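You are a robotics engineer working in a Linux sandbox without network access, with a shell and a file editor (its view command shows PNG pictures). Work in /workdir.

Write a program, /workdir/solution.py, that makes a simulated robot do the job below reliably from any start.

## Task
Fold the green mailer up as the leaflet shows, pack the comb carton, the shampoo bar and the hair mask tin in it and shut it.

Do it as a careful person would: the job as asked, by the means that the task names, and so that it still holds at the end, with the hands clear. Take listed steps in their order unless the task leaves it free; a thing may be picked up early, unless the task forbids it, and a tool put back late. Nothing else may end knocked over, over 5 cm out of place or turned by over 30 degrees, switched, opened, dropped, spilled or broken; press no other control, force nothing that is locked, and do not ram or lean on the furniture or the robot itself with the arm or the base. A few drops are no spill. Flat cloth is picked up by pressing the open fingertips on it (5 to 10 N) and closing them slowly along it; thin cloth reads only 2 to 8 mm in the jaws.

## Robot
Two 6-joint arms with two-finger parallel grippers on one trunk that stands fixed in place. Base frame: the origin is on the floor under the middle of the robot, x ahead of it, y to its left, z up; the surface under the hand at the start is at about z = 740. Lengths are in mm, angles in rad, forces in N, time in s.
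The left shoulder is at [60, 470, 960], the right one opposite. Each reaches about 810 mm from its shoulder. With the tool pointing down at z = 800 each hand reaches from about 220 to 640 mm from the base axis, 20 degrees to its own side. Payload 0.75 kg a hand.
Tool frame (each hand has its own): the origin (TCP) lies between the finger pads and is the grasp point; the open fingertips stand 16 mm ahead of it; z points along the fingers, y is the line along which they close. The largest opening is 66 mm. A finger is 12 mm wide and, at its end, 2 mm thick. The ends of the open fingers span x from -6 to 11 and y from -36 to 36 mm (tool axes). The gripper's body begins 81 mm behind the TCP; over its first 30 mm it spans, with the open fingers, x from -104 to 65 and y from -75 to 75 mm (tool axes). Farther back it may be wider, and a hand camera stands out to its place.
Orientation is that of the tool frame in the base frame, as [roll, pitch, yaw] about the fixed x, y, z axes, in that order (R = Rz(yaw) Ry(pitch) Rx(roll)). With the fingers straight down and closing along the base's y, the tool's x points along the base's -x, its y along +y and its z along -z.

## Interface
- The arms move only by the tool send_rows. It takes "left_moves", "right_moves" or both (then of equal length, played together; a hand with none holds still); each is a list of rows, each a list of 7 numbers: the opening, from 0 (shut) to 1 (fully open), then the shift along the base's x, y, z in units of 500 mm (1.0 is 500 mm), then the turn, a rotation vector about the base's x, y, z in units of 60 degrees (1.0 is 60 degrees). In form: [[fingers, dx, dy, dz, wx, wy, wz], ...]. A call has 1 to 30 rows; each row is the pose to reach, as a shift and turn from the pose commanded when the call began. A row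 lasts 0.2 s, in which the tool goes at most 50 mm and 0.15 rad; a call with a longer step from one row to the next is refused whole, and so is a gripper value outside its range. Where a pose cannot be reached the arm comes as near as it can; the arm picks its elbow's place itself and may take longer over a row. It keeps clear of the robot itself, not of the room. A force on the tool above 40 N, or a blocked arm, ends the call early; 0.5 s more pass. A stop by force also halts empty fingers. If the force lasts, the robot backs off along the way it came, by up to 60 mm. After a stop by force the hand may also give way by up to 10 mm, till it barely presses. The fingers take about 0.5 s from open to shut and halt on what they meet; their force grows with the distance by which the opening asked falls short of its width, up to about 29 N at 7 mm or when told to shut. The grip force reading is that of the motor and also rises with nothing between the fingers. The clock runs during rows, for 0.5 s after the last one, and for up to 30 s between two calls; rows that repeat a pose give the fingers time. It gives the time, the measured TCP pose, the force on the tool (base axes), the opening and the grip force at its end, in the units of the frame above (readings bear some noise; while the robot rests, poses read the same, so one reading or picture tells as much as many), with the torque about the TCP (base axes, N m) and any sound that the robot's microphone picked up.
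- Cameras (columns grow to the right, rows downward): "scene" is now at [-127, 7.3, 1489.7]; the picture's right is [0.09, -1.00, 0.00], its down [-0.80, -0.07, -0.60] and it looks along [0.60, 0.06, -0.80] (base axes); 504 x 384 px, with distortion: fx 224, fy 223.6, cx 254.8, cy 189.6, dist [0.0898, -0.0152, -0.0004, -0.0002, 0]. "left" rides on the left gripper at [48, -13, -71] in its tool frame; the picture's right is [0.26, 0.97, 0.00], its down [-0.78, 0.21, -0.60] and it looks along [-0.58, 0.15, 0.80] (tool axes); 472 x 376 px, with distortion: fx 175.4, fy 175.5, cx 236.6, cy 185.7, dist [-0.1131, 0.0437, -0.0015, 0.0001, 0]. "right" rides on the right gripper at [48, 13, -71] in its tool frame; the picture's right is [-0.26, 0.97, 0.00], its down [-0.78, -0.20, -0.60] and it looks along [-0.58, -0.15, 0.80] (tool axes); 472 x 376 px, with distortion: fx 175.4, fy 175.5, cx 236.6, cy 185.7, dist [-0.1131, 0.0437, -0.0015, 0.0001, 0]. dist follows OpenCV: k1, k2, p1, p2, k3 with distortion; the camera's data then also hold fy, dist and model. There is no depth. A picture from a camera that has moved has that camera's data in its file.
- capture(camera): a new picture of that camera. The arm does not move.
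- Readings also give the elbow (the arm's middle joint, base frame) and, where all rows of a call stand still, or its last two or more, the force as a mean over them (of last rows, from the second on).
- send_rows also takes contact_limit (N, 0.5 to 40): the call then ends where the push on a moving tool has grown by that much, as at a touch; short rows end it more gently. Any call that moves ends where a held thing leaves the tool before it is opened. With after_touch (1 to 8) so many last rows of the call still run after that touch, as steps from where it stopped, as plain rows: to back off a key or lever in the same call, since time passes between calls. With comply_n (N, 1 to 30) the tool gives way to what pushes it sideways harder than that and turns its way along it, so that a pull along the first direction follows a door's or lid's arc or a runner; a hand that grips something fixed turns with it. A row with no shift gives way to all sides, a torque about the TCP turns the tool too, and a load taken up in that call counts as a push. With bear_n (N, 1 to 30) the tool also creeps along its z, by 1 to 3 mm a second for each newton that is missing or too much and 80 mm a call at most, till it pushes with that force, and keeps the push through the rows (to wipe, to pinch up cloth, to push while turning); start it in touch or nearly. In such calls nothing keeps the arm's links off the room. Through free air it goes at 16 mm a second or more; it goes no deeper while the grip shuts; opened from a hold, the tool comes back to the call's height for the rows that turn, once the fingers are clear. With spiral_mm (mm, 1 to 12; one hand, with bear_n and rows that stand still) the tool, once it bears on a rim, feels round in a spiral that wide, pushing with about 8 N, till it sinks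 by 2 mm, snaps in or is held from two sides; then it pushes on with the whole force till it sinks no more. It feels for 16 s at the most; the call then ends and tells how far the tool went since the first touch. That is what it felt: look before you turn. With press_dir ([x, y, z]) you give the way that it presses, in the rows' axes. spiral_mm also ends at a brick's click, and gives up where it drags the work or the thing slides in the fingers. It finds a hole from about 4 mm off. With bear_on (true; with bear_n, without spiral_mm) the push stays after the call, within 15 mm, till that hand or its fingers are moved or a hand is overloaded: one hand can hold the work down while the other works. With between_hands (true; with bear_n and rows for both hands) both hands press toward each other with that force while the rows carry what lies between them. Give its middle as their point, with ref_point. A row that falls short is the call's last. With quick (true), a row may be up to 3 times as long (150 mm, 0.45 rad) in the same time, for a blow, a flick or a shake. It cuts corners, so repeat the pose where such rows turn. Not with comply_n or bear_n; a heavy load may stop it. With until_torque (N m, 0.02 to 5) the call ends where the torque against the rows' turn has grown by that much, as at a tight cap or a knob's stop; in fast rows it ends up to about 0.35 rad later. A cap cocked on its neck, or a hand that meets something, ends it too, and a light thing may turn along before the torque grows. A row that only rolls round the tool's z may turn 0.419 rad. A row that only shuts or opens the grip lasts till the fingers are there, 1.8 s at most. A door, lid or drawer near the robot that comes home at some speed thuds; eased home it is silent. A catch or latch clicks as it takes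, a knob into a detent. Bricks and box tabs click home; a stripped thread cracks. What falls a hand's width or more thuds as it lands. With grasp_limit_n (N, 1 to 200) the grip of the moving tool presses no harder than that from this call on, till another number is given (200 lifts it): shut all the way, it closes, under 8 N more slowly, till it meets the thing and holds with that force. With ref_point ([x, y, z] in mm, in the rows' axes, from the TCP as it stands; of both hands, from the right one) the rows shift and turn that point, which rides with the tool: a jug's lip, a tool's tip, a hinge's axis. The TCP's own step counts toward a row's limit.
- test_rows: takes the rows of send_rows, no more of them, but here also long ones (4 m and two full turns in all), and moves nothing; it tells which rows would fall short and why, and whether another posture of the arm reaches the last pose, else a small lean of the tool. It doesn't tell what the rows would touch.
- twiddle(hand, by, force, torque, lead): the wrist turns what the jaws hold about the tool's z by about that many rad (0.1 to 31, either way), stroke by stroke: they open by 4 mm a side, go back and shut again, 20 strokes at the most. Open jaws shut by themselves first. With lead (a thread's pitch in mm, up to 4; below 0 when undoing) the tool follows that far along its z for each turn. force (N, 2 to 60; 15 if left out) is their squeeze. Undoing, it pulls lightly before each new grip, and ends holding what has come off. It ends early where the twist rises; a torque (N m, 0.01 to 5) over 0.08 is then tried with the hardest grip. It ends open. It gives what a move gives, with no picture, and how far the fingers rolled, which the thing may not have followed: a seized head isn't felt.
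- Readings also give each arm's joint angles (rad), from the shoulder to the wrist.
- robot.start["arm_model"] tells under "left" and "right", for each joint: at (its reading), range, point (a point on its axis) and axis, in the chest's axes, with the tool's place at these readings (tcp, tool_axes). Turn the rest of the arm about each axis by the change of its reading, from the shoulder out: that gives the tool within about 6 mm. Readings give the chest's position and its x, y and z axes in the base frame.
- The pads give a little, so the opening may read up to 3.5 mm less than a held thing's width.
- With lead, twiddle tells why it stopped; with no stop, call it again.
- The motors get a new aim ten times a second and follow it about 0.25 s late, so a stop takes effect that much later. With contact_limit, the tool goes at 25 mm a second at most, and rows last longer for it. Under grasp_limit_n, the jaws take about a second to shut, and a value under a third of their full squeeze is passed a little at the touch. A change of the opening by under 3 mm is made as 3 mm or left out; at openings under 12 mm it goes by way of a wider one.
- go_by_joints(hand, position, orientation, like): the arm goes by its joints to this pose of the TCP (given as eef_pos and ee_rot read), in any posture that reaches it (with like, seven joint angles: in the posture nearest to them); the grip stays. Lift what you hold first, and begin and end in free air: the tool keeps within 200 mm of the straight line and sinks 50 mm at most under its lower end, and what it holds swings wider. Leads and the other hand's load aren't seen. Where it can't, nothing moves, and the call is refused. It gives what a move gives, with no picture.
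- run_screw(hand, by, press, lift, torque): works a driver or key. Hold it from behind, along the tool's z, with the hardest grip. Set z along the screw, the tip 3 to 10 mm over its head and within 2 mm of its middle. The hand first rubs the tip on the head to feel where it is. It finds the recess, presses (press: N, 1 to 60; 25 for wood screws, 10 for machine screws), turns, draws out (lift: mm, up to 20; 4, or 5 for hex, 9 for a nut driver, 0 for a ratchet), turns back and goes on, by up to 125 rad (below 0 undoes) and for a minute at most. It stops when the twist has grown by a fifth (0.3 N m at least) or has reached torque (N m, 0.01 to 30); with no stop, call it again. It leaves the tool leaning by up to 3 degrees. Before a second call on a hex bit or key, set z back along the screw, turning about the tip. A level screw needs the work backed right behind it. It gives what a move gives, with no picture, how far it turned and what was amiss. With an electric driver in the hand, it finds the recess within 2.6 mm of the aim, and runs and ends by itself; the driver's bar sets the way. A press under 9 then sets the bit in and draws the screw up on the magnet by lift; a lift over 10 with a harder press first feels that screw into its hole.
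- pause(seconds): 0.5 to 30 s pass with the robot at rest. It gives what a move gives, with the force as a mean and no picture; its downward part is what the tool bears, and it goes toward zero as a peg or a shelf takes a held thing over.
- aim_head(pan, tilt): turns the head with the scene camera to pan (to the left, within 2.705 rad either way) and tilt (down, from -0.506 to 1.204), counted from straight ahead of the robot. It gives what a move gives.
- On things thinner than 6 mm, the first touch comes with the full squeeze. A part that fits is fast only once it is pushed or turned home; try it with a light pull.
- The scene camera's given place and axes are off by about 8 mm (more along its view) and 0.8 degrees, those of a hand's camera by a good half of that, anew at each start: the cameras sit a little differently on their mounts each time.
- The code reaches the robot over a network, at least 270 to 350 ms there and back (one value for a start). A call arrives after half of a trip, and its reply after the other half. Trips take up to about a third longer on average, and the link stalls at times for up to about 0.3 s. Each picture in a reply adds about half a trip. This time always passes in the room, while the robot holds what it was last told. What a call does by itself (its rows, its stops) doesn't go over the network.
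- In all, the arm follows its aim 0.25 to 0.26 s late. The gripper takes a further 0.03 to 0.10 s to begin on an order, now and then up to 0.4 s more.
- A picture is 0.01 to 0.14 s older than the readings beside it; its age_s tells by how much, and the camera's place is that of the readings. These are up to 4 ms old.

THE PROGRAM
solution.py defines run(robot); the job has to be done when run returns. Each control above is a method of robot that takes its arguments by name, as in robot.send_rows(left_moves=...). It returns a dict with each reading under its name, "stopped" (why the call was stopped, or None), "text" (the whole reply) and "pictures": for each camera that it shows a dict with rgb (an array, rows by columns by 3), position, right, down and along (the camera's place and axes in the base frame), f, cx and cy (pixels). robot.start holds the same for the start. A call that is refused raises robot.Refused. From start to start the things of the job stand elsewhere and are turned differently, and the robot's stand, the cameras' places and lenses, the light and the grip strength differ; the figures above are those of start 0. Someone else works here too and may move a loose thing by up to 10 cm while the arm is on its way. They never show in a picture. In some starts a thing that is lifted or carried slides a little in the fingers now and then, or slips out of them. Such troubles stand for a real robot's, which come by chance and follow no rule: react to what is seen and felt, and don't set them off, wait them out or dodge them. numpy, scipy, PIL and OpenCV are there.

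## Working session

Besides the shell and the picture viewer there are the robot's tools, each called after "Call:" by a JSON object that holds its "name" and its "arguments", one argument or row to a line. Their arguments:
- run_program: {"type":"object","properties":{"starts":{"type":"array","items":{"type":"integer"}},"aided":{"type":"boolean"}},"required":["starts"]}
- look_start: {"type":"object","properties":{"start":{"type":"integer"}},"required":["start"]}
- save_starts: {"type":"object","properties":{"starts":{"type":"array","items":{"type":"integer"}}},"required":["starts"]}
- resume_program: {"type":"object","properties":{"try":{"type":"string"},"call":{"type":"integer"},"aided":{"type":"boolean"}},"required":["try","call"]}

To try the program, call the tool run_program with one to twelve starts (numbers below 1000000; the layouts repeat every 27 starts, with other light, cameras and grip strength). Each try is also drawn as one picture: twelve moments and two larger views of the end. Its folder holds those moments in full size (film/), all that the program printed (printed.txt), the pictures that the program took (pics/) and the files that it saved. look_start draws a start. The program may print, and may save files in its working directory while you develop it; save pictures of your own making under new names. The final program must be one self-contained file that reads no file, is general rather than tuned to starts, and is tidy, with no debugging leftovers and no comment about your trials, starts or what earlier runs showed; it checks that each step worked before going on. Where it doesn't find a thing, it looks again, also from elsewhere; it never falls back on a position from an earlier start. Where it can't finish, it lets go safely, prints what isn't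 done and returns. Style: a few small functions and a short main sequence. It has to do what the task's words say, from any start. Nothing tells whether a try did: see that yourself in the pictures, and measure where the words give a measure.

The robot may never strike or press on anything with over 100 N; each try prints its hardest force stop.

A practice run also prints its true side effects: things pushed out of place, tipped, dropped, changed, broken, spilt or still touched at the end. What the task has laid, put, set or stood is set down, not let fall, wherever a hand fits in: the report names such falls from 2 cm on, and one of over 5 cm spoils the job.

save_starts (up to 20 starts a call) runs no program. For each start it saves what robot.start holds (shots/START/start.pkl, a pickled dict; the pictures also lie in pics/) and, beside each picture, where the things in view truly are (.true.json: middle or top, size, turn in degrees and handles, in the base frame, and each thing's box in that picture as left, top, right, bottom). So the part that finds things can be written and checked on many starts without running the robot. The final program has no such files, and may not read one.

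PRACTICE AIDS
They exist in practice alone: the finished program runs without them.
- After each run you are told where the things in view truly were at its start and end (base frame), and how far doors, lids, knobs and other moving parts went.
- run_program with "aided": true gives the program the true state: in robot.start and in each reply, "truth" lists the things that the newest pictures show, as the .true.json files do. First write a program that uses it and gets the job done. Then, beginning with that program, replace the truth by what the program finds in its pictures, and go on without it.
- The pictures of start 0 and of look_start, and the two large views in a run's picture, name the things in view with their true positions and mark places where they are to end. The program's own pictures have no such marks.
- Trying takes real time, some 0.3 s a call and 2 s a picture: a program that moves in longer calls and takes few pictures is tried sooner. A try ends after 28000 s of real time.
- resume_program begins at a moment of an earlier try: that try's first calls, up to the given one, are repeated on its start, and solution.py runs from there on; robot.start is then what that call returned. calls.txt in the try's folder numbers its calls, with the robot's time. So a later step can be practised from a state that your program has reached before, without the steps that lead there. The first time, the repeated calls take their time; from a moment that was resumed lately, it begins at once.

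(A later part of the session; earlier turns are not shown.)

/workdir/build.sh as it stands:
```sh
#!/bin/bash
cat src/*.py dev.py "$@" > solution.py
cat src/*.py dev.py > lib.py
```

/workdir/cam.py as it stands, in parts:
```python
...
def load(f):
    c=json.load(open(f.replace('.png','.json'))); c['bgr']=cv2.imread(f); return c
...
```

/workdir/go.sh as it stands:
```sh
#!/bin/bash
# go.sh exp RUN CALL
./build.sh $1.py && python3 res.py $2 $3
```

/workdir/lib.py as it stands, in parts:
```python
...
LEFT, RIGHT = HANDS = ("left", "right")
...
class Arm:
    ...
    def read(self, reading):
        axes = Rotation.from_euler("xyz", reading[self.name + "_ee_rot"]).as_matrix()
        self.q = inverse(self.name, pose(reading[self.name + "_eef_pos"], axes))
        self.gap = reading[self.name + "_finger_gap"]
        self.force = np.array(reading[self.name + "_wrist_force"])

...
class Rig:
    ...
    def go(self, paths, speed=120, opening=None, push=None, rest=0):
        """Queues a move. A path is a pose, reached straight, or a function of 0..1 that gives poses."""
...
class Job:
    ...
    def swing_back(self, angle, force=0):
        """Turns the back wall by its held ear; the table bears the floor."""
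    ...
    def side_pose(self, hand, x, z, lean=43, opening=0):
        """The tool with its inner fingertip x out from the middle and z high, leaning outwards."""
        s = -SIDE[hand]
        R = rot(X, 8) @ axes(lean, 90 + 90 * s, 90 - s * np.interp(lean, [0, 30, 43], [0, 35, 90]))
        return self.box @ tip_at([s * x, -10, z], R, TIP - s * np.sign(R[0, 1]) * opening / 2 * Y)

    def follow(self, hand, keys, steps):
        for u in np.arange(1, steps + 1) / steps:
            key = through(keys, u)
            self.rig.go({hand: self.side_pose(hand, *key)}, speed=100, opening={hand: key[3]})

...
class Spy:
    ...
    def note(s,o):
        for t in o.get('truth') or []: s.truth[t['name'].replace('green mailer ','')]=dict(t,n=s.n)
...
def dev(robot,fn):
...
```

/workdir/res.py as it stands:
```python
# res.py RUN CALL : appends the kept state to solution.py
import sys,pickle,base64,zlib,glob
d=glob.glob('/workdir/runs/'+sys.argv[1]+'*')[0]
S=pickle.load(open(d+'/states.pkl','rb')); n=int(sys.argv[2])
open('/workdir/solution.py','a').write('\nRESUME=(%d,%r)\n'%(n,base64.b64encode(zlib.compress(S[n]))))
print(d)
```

```bash
cd /workdir; for s in 113 114 115 109; do echo == $s; sed -n '/ outer box/,/ held /p' runs/070_start$s/out.txt | head -11 | grep -v KEPT| cut -c1-210 | sed 's/ rfe-3[0-9]//'; grep -h "click" runs/070_start$s/printed.txt | cut -c1-80| tr '\n' ' '; done
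```

```text
== 113
[168 425s] outer box[382, -66, 741] -118 t0 | B81 lfe89 lbe88 rbe93 LO84 LT10 LI3 lw1 | l [-98  -3  69] e[-4  7 13] F[-8 11 13] g0 | r [95 22 12] e[ 3  2 -2] F[-1 -3  2] g2
[171 430s] over box[377, -64, 742] -115 t0 | B81 lfe90 lbe90 rbe94 LO90 LT63 LI17 lw1 | l [-69 -21  70] e[-4  1  3] F[-12  16   5] g63 | r [94 22 12] e[ 3  1 -2] F[ 0 -2  1] g2
[173 437s] squeezed box[377, -64, 741] -115 t0 | F88 B91 lfe89 lbe89 rbe94 LO90 LT67 LI105 | l [-80 -12   9] e[ 4 -2  1] F[ 14 -23  -7] g23 | r [93 21  6] e[ 2  2 -2] F[ 3  1 18] g2
[175 439s] shut box[377, -60, 745] -115 t2 | F88 B91 lfe89 lbe89 rbe91 LO90 LT67 LI112 RO2 | l [-85 -14  15] e[ 5 -4 -5] F[ 13 -22 -10] g10 | r [92 19  6] e[ 1  0 -2] F[0 2 7] g2
[177 442s] pushed box[374, -57, 741] -114 t0 | F88 B91 lfe89 lbe89 rbe91 LO90 LT68 LI111 | l [-86 -20   9] e[  4 -10 -11] F[  7 -13  16] g10 | r [91 17  6] e[ 0 -2 -2] F[1 3 3] g2
[180 451s] above box[382, -58, 741] -119 t0 | B91 lfe87 lbe87 rbe88 LO51 LT38 LI65 lw-1 | l [-86  -9  99] e[0 0 0] F[ 13 -19  -3] g0 | r [92 17  5] e[ 1 -2 -2] F[-1  2  4] g2
[182 455s] pressed box[383, -58, 741] -119 t0 | B91 lfe88 lbe87 rbe88 LO48 LT41 LI78 lw-1 | l [-87 -10  75] e[-1 -2  0] F[ 5 -6 24] g0 | r [92 17  5] e[ 1 -2 -2] F[1 2 5] g2
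[184 457s] off box[383, -58, 741] -119 t0 | B91 lfe87 lbe87 rbe88 LO48 LT39 LI65 lw-1 | l [-86  -9 100] e[ 0 -1  0] F[ 0  3 -8] g0 | r [92 17  5] e[ 1 -2 -2] F[-1  2  5] g2
[186 459s] above box[383, -58, 741] -119 t0 | B91 lfe87 lbe87 rbe88 LO48 LT39 LI65 lw-1 | l [-86  -9 101] e[0 0 0] F[-2  4 -2] g0 | r [92 17  5] e[ 1 -2 -2] F[1 2 5] g2
== 114
[198 491s] outer box[369, -65, 743] -115 t1 | B81 lfe88 lbe91 rbe95 LO82 LT8 LI2 lw1 | l [-97  -8  56] e[-3  1  1] F[-4  6  4] g0 | r [95 22 15] e[2 1 1] F[-2 -6  3] g2
[201 496s] over box[366, -64, 742] -114 t0 | B81 lfe90 lbe92 rbe96 LO90 LT66 LI13 lw1 | l [-68 -21  70] e[-3  1  2] F[-13  16   4] g64 | r [93 22 14] e[1 1 1] F[1 1 3] g2
[206 507s] squeezed box[369, -62, 742] -115 t0 | F87 B91 lfe89 lbe89 rbe93 LO89 LT75 LI95 | l [-80 -11  11] e[ 4 -1  3] F[  8 -13  -6] g21 | r [93 20  8] e[0 1 1] F[-1 -4 18] g2
[208 510s] shut box[369, -61, 744] -115 t2 | F87 B91 lfe89 lbe89 rbe93 LO90 LT69 LI111 RO1 | l [-84 -11  17] e[ 5 -1 -3] F[ 16 -24 -11] g10 | r [92 19  8] e[0 0 1] F[-2 -4 10] g2
[210 513s] pushed box[366, -58, 741] -114 t0 | F87 B91 lfe89 lbe89 rbe92 LO89 LT71 LI108 | l [-87 -16  12] e[ 3 -6 -8] F[ 11 -19  19] g10 | r [91 16  8] e[-1 -3  0] F[-1  0  8] g2
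[213 522s] above box[371, -58, 742] -116 t0 | lfe89 lbe89 rbe91 LO89 LT72 LI107 lid-1 lw-1 | l [-85  -9 101] e[0 0 0] F[ 13 -16  -4] g0 | r [91 17  8] e[-1 -3  0] F[-1  0  9] g2
[215 525s] pressed box[371, -58, 741] -116 t0 | B91 lfe89 lbe89 rbe91 LO89 LT85 LI94 lw-1 | l [-87 -10  74] e[-1 -2 -1] F[ 5 -7 22] g0 | r [91 17  8] e[-1 -3  0] F[-1  0  8] g2
[217 527s] off box[371, -58, 742] -116 t0 | B91 lfe89 lbe89 rbe91 LO89 LT86 LI92 lw-1 | l [-87  -9 101] e[-1 -1  1] F[ 0 -1 -8] g0 | r [91 17  8] e[-1 -3  0] F[-2  0  9] g2
[220 536s] held box[372, -59, 741] -117 t0 | B91 lfe89 lbe89 rbe91 LO90 LT87 LI93 lw-1 | l [-88  -7  28] e[0 3 6] F[ 0  2 13] g9 | r [91 17  8] e[-1 -3  0] F[-1  1 10] g2
   [214] ['heard: click, click']    [276] ['heard: click, click'] == 115
[162 407s] outer box[380, -68, 741] -120 t0 | B82 lfe88 lbe89 rbe92 LO83 LT13 LI4 lw1 | l [-97   0  76] e[-3  9 20] F[-7  9 17] g0 | r [94 24 13] e[ 3  2 -1] F[-1 -2  4] g2
[165 412s] over box[376, -66, 741] -117 t0 | B82 lfe90 lbe90 rbe93 LO90 LT65 LI14 lw1 | l [-69 -20  70] e[-4  2  3] F[-12  15   5] g64 | r [93 23 13] e[ 2  2 -1] F[ 0 -2  1] g2
[167 419s] squeezed box[376, -65, 742] -117 t0 | F87 B91 lfe89 lbe89 rbe93 LO89 LT88 LI76 | l [-75 -10  14] e[9 0 6] F[ 2 -7  0] g26 | r [93 23  8] e[ 2  2 -1] F[ 2 -1 17] g2
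[169 422s] shut box[376, -61, 743] -117 t1 | F86 B91 lfe89 lbe89 rbe91 LO90 LT69 LI110 RO1 | l [-86 -12  18] e[ 4 -2 -2] F[ 12 -19  -9] g10 | r [90 20  8] e[-1  0 -1] F[1 1 7] g2
[171 424s] pushed box[374, -59, 741] -116 t0 | F86 B91 lfe89 lbe89 rbe90 LO89 LT80 LI100 | l [-86 -15  14] e[ 3 -5 -6] F[  7 -14  18] g10 | r [90 19  8] e[-1 -1  0] F[1 2 6] g2
[174 433s] above box[377, -60, 741] -118 t0 | B91 lfe89 lbe89 rbe90 LO89 LT80 LI99 lw-1 | l [-86  -9  98] e[0 0 0] F[ 11 -15  -5] g0 | r [90 19  8] e[-1 -1  0] F[1 2 7] g2
[176 436s] pressed box[377, -60, 741] -118 t0 | B91 lfe89 lbe89 rbe89 LO89 LT90 LI89 lw-1 | l [-87 -11  74] e[-1 -3 -1] F[ 5 -8 23] g0 | r [90 19  8] e[-1 -1  0] F[1 2 7] g2
[178 438s] off box[377, -60, 741] -118 t0 | B91 lfe89 lbe89 rbe90 LO89 LT90 LI89 lw-1 | l [-87 -10  98] e[-1 -2 -2] F[-1  0 -8] g0 | r [90 19  8] e[-1 -2  0] F[1 1 6] g2
[180 440s] above box[377, -60, 741] -118 t0 | B91 lfe89 lbe89 rbe90 LO89 LT90 LI89 lw-1 | l [-87  -9  98] e[0 0 0] F[  8 -12   0] g0 | r [90 19  8] e[-1 -2  0] F[1 0 7] g2
== 109
[183 464s] outer box[381, -68, 742] -117 t1 | B81 lfe88 lbe91 rbe93 LO81 LT10 LI3 lw1 | l [-98  -8  54] e[-4  2 -1] F[-7  9  4] g0 | r [93 20 13] e[ 3  0 -1] F[0 1 2] g2
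[186 470s] over box[378, -68, 741] -116 t0 | B81 lfe90 lbe92 rbe94 LO90 LT66 LI14 lw1 | l [-68 -20  69] e[-3  2  2] F[-12  15   4] g64 | r [93 20 13] e[ 3  0 -1] F[ 0 -1  1] g2
[188 477s] squeezed box[379, -67, 741] -116 t0 | F87 B91 lfe89 lbe89 rbe94 LO89 LT86 LI80 | l [-74 -11  13] e[10 -1  5] F[ 12 -22   0] g25 | r [91 19  6] e[ 2  0 -1] F[-1 -4 17] g2
[190 479s] shut box[379, -62, 744] -116 t1 | F87 B90 lfe89 lbe89 rbe91 LO90 LT70 LI109 RO1 | l [-85 -13  19] e[ 5 -3 -1] F[ 12 -22 -10] g10 | r [90 16  6] e[ 0 -2 -1] F[-4 -5  6] g2
[192 482s] pushed box[377, -60, 741] -116 t0 | F87 B90 lfe89 lbe89 rbe90 LO89 LT80 LI100 | l [-86 -17  13] e[ 4 -6 -7] F[-1 -3 18] g10 | r [89 14  6] e[-1 -5 -1] F[-3 -2  6] g2
[196 491s] held box[381, -61, 741] -118 t0 | F88 B90 lfe89 lbe89 rbe89 LO89 LT80 LI99 | l [-88 -11  21] e[ 1 -1 -1] F[ 4 -5  6] g9 | r [89 14  6] e[-1 -4 -1] F[-1  0  5] g2
[236 579s] outer box[389, 22, 741] -78 t0 | lfe89 rfe89 lbe89 rbe89 LO90 LT80 LI99 RO87 RT10 RI3 | l [-93   6  20] e[-4  0 -2] F[-3  5  4] g9 | r [97 -9 54] e[ 2  1 -1] F[ -9 -11   5] g0
[239 585s] over box[389, 22, 741] -78 t0 | F90 lfe89 rfe90 lbe89 rbe90 LO90 LT80 LI99 RO90 RT67 RI14 | l [-93   6  20] e[-4  0 -2] F[0 1 4] g9 | r [ 66 -20  69] e[1 2 2] F[-10 -13   5] g64
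   [191] ['heard: click, click']    [244] ['heard: click, click'] 
```

```bash
cd /workdir && python3 - <<'E'
import pickle,re,glob
for d in sorted(glob.glob('runs/068*')+glob.glob('runs/070*')):
    t=open(d+'/out.txt').read(); log=pickle.load(open(d+'/log.pkl','rb'))
    o=[]
    for m in re.finditer(r'\[(\d+) \d+s\] (shut|pushed) .*',t):
        n=int(m[1]); r=[x for x in log if x[0]==n-1][0][3]; h='right' if 'RT' in m[0] else 'left'
        o.append('%s %s f%.0f g%.1f'%(m[2],re.search(h[0].upper()+r'T\d+',m[0])[0] if re.search(h[0].upper()+r'T\d+',m[0]) else '',r[h+'_finger_force'],r[h+'_finger_gap']))
    print(d[5:],o,[(n,name) for n,name,k,r in log if 'click' in r['text']])
E
cat > e51.py <<'E'
def main(rig,j):
    hand=LEFT; j.swing_back(90,12)
    j.follow(hand,[(38, 80, 22, 64), (35, 60, 14, 63), (37, 38, 6, 60), (44, 22, 2, 53), (56, 11, 0, 40),(66, 8, 0, 30), (73, 8, 0, 23)], 18)
    for N in (3,6,9,13,18):
        rig.go({hand:j.side_pose(hand,82,24,0,14)},speed=50,opening={hand:14},push={hand:[0,0,0]},rest=2); j.note('up',hand)
        rig.go({hand:j.side_pose(hand,84,24,0,10)},opening={hand:0},rest=7); rig.run(grasp_limit_n=N); j.note('N%d f%.0f'%(N,rig.reply['left_finger_force']),hand)
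        rig.go({hand:j.side_pose(hand,84,16,0,10)},speed=20,push={hand:[0,0,-min(1.8*N,22)]},rest=4); j.note('pushed '+rig.heard,hand)
def run(robot): dev(robot,main)
E
./go.sh e51 070_start113 171
```

```text
068_start107 ['shut LT68 f21 g9.1', 'pushed LT69 f21 g9.1'] []
068_start108 ['shut LT68 f13 g10.6', 'pushed LT74 f11 g10.4', 'shut RT70 f14 g8.6', 'pushed RT82 f9 g9.2'] [(199, 'send_rows'), (253, 'send_rows')]
068_start109 [] []
068_start110 ['shut LT68 f13 g9.7', 'pushed LT69 f12 g9.5'] []
068_start111 ['shut LT68 f15 g9.2', 'pushed LT68 f14 g9.2'] []
068_start112 ['shut  f0 g6.6', 'pushed  f0 g6.6'] []
070_start109 ['shut LT70 f13 g9.8', 'pushed LT80 f13 g9.8', 'shut RT70 f9 g9.0', 'pushed RT80 f9 g9.0'] [(191, 'send_rows'), (244, 'send_rows')]
070_start112 ['shut LT70 f11 g9.9', 'pushed LT80 f9 g9.9', 'shut RT70 f6 g8.9', 'pushed RT80 f7 g8.9'] [(195, 'send_rows'), (248, 'send_rows')]
070_start113 ['shut LT67 f11 g10.4', 'pushed LT68 f11 g10.4'] []
070_start114 ['shut LT69 f18 g9.5', 'pushed LT71 f18 g9.5', 'shut RT73 f22 g8.4', 'pushed RT76 f22 g8.4'] [(214, 'send_rows'), (276, 'send_rows')]
070_start115 ['shut LT69 f12 g9.5', 'pushed LT80 f13 g9.6'] []
/workdir/runs/070_start113
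```

Call:
{"name": "resume_program", "arguments": {
  "try": "runs/070_start113",
  "call": 171,
  "aided": true
}}

```text
start 113: the program ran to its end; ended at 482 s after 33 calls; force stops 0; side effects: order box is still touched; order box right back ear is still touched; order box left side is still touched; order box left inner is still touched; picture: runs/071_start113/film.png
truly, at the start (base frame, mm): green mailer middle [307.0, -153.0, 741.0], turned -118.0 degrees; comb carton middle [555.0, -45.0, 748.0], turned 176.0 degrees; green mailer inside top [311.0, -155.0, 743.0], turned -118.0 degrees; shampoo bar middle [333.0, 109.0, 750.0], turned 79.0 degrees; hair mask tin middle [502.0, 80.0, 749.0], turned 101.0 degrees; green mailer left inner wall middle [404.0, 29.0, 741.0], turned to 0.0 degrees (shut 90.0, open 0.0); green mailer left wall top middle [386.0, -5.0, 741.0], turned to 0.0 degrees (shut 90.0, open 0.0); green mailer left front ear middle [279.0, -7.0, 741.0], turned to -0.0 degrees (shut 90.0, open 0.0); green mailer left outer wall middle [367.0, -39.0, 741.0], turned to -0.0 degrees (shut 90.0, open 0.0); green mailer right lid wing middle [422.0, -337.0, 741.0], turned to 0.0 degrees (shut 90.0, open 0.0); green mailer right back ear middle [335.0, -300.0, 741.0], turned to 0.0 degrees (shut 90.0, open 0.0); green mailer lid middle [473.0, -241.0, 741.0], turned to -0.0 degrees (shut 90.0, open 0.0); green mailer back wall middle [391.0, -198.0, 741.0], turned to -0.0 degrees (shut 90.0, open 0.0); green mailer tuck flap middle [552.0, -283.0, 741.0], turned to -0.0 degrees (shut 90.0, open 0.0); green mailer left back ear middle [444.0, -94.0, 741.0], turned to 0.0 degrees (shut 90.0, open 0.0); green mailer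 right outer wall middle [247.0, -267.0, 741.0], turned to -0.0 degrees (shut 90.0, open 0.0)
truly, at the end (base frame, mm): green mailer middle [382.0, -60.0, 741.0], turned -119.0 degrees; comb carton middle [351.0, -769.0, 748.0], turned 59.0 degrees; green mailer inside top [385.0, -62.0, 743.0], turned -119.0 degrees; shampoo bar middle [351.0, -642.0, 750.0], turned 60.0 degrees; green mailer left outer wall middle [427.0, 22.0, 777.0], turned to 89.7 degrees (shut 90.0, open 0.0); green mailer left inner wall middle [424.0, 16.0, 778.0], turned to 98.2 degrees (shut 90.0, open 0.0); green mailer right back ear middle [366.0, -154.0, 775.0], turned to 89.0 degrees (shut 90.0, open 0.0); green mailer left front ear middle [396.0, 35.0, 776.0], turned to 89.5 degrees (shut 90.0, open 0.0); green mailer left wall top middle [425.0, 19.0, 813.0], turned to 82.2 degrees (shut 90.0, open 0.0); green mailer left back ear middle [454.0, 3.0, 775.0], turned to 89.5 degrees (shut 90.0, open 0.0); green mailer right outer wall middle [319.0, -173.0, 742.0], turned to 0.5 degrees (shut 90.0, open 0.0); green mailer right wall top middle [300.0, -207.0, 742.0], turned to 0.1 degrees (shut 90.0, open 0.0); green mailer right front ear middle [262.0, -120.0, 775.0], turned to -36.0 degrees (shut 90.0, open 0.0); green mailer back wall middle [433.0, -88.0, 777.0], turned to 90.8 degrees (shut 90.0, open 0.0); green mailer front wall middle [329.0, -31.0, 777.0], turned to 88.3 degrees (shut 90.0, open 0.0); green mailer left lid wing middle [485.0, 7.0, 870.0], turned to -0.8 degrees (shut 90.0, open 0.0)
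truly, parts that move: green mailer left inner wall turns from 90 (shut) to 0 (open) degrees: 0 at the start, 0 to 109.9 on the way, 98.2 at the end; green mailer left wall top turns from 90 (shut) to 0 (open) degrees: 0 at the start, 0 to 82.2 on the way, 82.2 at the end; green mailer left front ear turns from 90 (shut) to 0 (open) degrees: -0 at the start, -71.2 to 154.8 on the way, 89.5 at the end; green mailer left outer wall turns from 90 (shut) to 0 (open) degrees: -0 at the start, -0.1 to 90.4 on the way, 89.7 at the end; green mailer right lid wing turns from 90 (shut) to 0 (open) degrees: 0 at the start, 0 to 0.4 on the way, 0.4 at the end; green mailer right back ear turns from 90 (shut) to 0 (open) degrees: 0 at the start, 0 to 94.3 on the way, 89 at the end; green mailer lid turns from 90 (shut) to 0 (open) degrees: -0 at the start, -0.3 to 1.8 on the way, -0.3 at the end; green mailer back wall turns from 90 (shut) to 0 (open) degrees: -0 at the start, -0.5 to 92.3 on the way, 90.8 at the end
```

```bash
cd /workdir && cat > lo.sh <<'E'
#!/bin/bash
# lo.sh [pattern to cut] : the newest run's log, short
d=$(ls -d runs/* | tail -1); grep -v KEPT $d/out.txt | sed -E "s/ (${1:-zzz})-?[0-9]+//g; s/\[ +/[/g; s/  +/ /g; ${2:-s/zzz//}" | cut -c1-${3:-200}
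E
chmod +x lo.sh; ./lo.sh 'lfe|rfe|lbe|rbe|lw|RO' 's/\| r .*//'
```

```text
[176 442s] up box[379, -59, 744] -116 t2 | F88 B91 LO89 LT69 LI109 | l [-85 -15 23] e[4 -5 0] F[-2 0 -7] g13 
[178 445s] N3 f4 box[380, -59, 745] -117 t2 | F88 B91 LO90 LT70 LI109 | l [-87 -11 27] e[2 -1 3] F[-5 6 -1] g10 
[180 448s] pushed box[379, -59, 741] -117 t0 | F88 B91 LO89 LT80 LI100 | l [-87 -12 14] e[2 -2 -2] F[2 -6 8] g10 
[182 450s] up box[380, -60, 741] -118 t0 | F88 B91 LO89 LT80 LI99 | l [-88 -11 25] e[1 -1 1] F[-2 2 -8] g14 
[184 453s] N6 f6 box[381, -60, 741] -118 t0 | F88 B91 LO89 LT80 LI100 | l [-87 -9 26] e[2 1 2] F[9 -12 0] g10 
[186 456s] pushed heard: click, click box[380, -59, 741] -118 t0 | F88 B90 LO89 LT80 LI99 | l [-87 -14 9] e[2 -4 -7] F[2 -4 9] g10 
[188 458s] up box[381, -60, 741] -118 t0 | F88 B90 LO89 LT80 LI98 | l [-88 -11 25] e[1 -1 1] F[2 -3 -7] g14 
[190 461s] N9 f12 box[381, -60, 742] -118 t0 | F88 B90 LO89 LT81 LI99 | l [-87 -10 26] e[2 0 2] F[1 -2 1] g9 
[192 464s] pushed heard: click, click box[381, -59, 741] -118 t0 | F88 B90 LO89 LT81 LI98 | l [-87 -15 6] e[2 -5 -10] F[9 -13 12] g10 
[194 467s] up box[381, -59, 741] -119 t0 | F88 B90 LO89 LT81 LI98 | l [-87 -11 24] e[2 -1 0] F[-2 1 -7] g14 
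[196 470s] N13 f12 box[381, -60, 741] -119 t0 | F88 B90 LO89 LT81 LI98 | l [-87 -10 25] e[2 0 0] F[8 -10 0] g9 
[198 473s] pushed heard: click, click box[381, -59, 741] -118 t0 | F88 B90 LO89 LT81 LI98 | l [-88 -16 5] e[1 -6 -11] F[9 -15 16] g9 
[200 475s] up box[381, -59, 741] -119 t0 | F88 B90 LO89 LT81 LI97 | l [-88 -9 27] e[1 1 3] F[7 -10 -6] g14 
[202 478s] N18 f17 box[382, -60, 741] -119 t0 | F88 B90 LO89 LT82 LI98 | l [-87 -8 28] e[2 2 4] F[4 -6 0] g9 
[204 482s] pushed heard: click, click box[382, -60, 741] -119 t0 | F88 B90 LO89 LT82 LI98 | l [-88 -8 24] e[1 2 8] F[6 -8 27] g9 
```

```bash
cd /workdir && python3 - <<'E'
import pickle
log=pickle.load(open('runs/071_start113/log.pkl','rb'))
print([(n,k.get('grasp_limit_n'),o['left_finger_force'],o['right_finger_force']) for n,name,k,o in log if name=='send_rows'])
print([o['text'] for n,name,k,o in log if name=='capture'][0][:300])
E
```

```text
[(172, None, 1.0, 20.0), (175, None, 1.1, 20.1), (177, 3, 3.8, 4.3), (179, None, 3.8, 3.8), (181, None, 0.1, 3.9), (183, 6, 5.5, 5.4), (185, None, 5.8, 5.6), (187, None, 0.0, 5.2), (189, 9, 11.8, 7.7), (191, None, 7.4, 8.2), (193, None, 0.0, 7.8), (195, 13, 11.8, 11.6), (197, None, 10.2, 11.7), (199, None, 0.1, 11.8), (201, 18, 16.8, 19.9), (203, None, 16.6, 19.5)]
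taken
```

```bash
cd /workdir && for s in 068_start107 068_start110; do sed -n '1,/KEPT/p' runs/$s/out.txt | cut -c1-110 | sed 's/box\[.*//' | tr '\n' ';' | sed 's/  */ /g'; echo; grep -h "^   \[[0-9]*\] \[" runs/$s/printed.txt | cut -c1-140 | head -5; done; grep -h "moved \[" runs/06[48]*/out.txt runs/070*/out.txt | grep -E "comb|sham|hair" | awk '{s=$0; gsub(/.*moved \[/,"",s); gsub(/\].*/,"",s); split(s,a," "); if (a[1]*a[1]+a[2]*a[2]>400) print}'; ls runs/068_start107/pics | sed -n '60,110p' | grep png | tr '\n' ' '
```

```text
gauge [-5.1 2.3 -0.1] t 100.0;[43 100s] bare 6 ; [45] shampoo bar moved [ 1.3 -4.7] err[-2.2 -0.7] 0;[47 118s] lifted shampoo bar ; [54] shampoo bar moved [ 1.6 -3.7] err[-2.2 -0.1] 1;[56 142s] lifted shampoo bar ;[58 146s] down shampoo bar ; [62] shampoo bar moved [-5.3 0.7] err[-3.7 -0.4] 1;[64 165s] lifted shampoo bar ;[66 172s] down shampoo bar ; [70] hair mask tin moved [ 2.6 -6.7] err[-2.5 -1.1] 0;[72 192s] lifted hair mask tin ;[74 196s] down hair mask tin ; [78] hair mask tin moved [-5. 0.7] err[-2.4 -1.4] 0;[80 215s] lifted hair mask tin ;[82 222s] down hair mask tin ; [86] comb carton NOT SEEN; [89] comb carton NOT SEEN; [92] comb carton moved [-1.7 -6.1] err[-1.7 0.9] 1;[94 253s] lifted comb carton ;[96 257s] down comb carton ; [100] comb carton moved [-2.3 1.4] err[-2.7 1.4] 1;[102 277s] lifted comb carton ;[104 285s] down comb carton ;KEPT at call 106;
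   [48] ['stopped in row 1 (left hand): the held thing left the tool; the commanded pose is now the measured one']
   [215] ['stops so far: 1, the hardest at 40 N', 'stopped in row 8 (left hand): the force on the tool passed its limit at 40 N (the reading
gauge [-1.4 -3.2 0.4] t 101.6;[43 102s] bare 6 ; [45] shampoo bar moved [-5. -1.] err[ 0.4 -1.5] -0;[47 116s] lifted shampoo bar ;[49 120s] down shampoo bar ; [53] shampoo bar NOT SEEN; [56] shampoo bar moved [-3. 1.] err[1.9 0.7] 1;[58 142s] lifted shampoo bar ;[60 150s] down shampoo bar ; [65] hair mask tin moved [-0.3 -3. ] err[ 1.4 -4.4] 0;[67 174s] lifted hair mask tin ;[69 178s] down hair mask tin ; [73] hair mask tin NOT SEEN; [78] hair mask tin moved [-1.7 0.9] err[1.2 0.2] 0;[80 212s] lifted hair mask tin ;[82 220s] down hair mask tin ; [86] comb carton moved [-4.7 -3.7] err[ 1.6 -4.2] -0;[88 244s] lifted comb carton ;[90 248s] down comb carton ; [93] comb carton moved [0.7 2.7] err[ 1.9 -1. ] -1;[95 265s] lifted comb carton ;[98 275s] down comb carton ;KEPT at call 101;
   [210] ['stops so far: 1, the hardest at 40 N', 'stopped in row 8 (left hand): the force on the tool passed its limit at 40 N (the reading
   [272] shampoo bar moved [-65.3  23.7] err[-0.1 -0.2] -1
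   [62] comb carton moved [-73.3  -6. ] err[-0.9 -0.6] 1
102_right.png 112_left.png 113_scene.png 115_left.png 116_scene.png 118_left.png 128_right.png 137_left.png 138_right.png 142_right.png 144_left.png 145_right.png 148_right.png 150_right.png 154_left.png 155_right.png 160_scene.png 161_left.png 164_left.png 165_right.png 167_left.png 168_right.png 171_right.png 173_left.png 174_right.png 176_left.png 
```

```bash
cd /workdir && python3 - <<'E'
import glob,re
for d in sorted(glob.glob('runs/0[4-7]*')):
    try: t=open(d+'/printed.txt').read().splitlines()
    except: continue
    o=[]
    for i,l in enumerate(t):
        if 'left the tool' in l:
            nxt=next((x for x in t[i:] if re.match(r'\[\d+ ',x)),''); prv=next((x for x in t[:i][::-1] if re.match(r'\[\d+ ',x)),'')
            f=lambda x:re.sub(r'^\[\d+ \d+s\] | box.*','',x)
            o.append(re.search(r'row \d+ \(\w',l)[0]+' '+f(prv)+'>'+f(nxt))
    if o: print(d[5:],o)
E
```

```text
051_start9 ['row 6 (r k>', 'row 6 (r k>']
054_start9 ['row 4 (r lid 25>lid 45']
059_start12 ['row 18 (l over>squeezed', 'row 10 (r lifted comb carton>lifted comb carton']
060_start12 ['row 18 (l over>squeezed']
063_start101 ['row 3 (r down hair mask tin>lifted hair mask tin']
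063_start102 ['row 1 (l lifted shampoo bar>lifted shampoo bar']
068_start107 ['row 1 (l lifted shampoo bar>lifted shampoo bar']
070_start114 ['row 22 (l over>squeezed', 'row 18 (r over>squeezed']
071_start113 ['row 26 (l >up']
```

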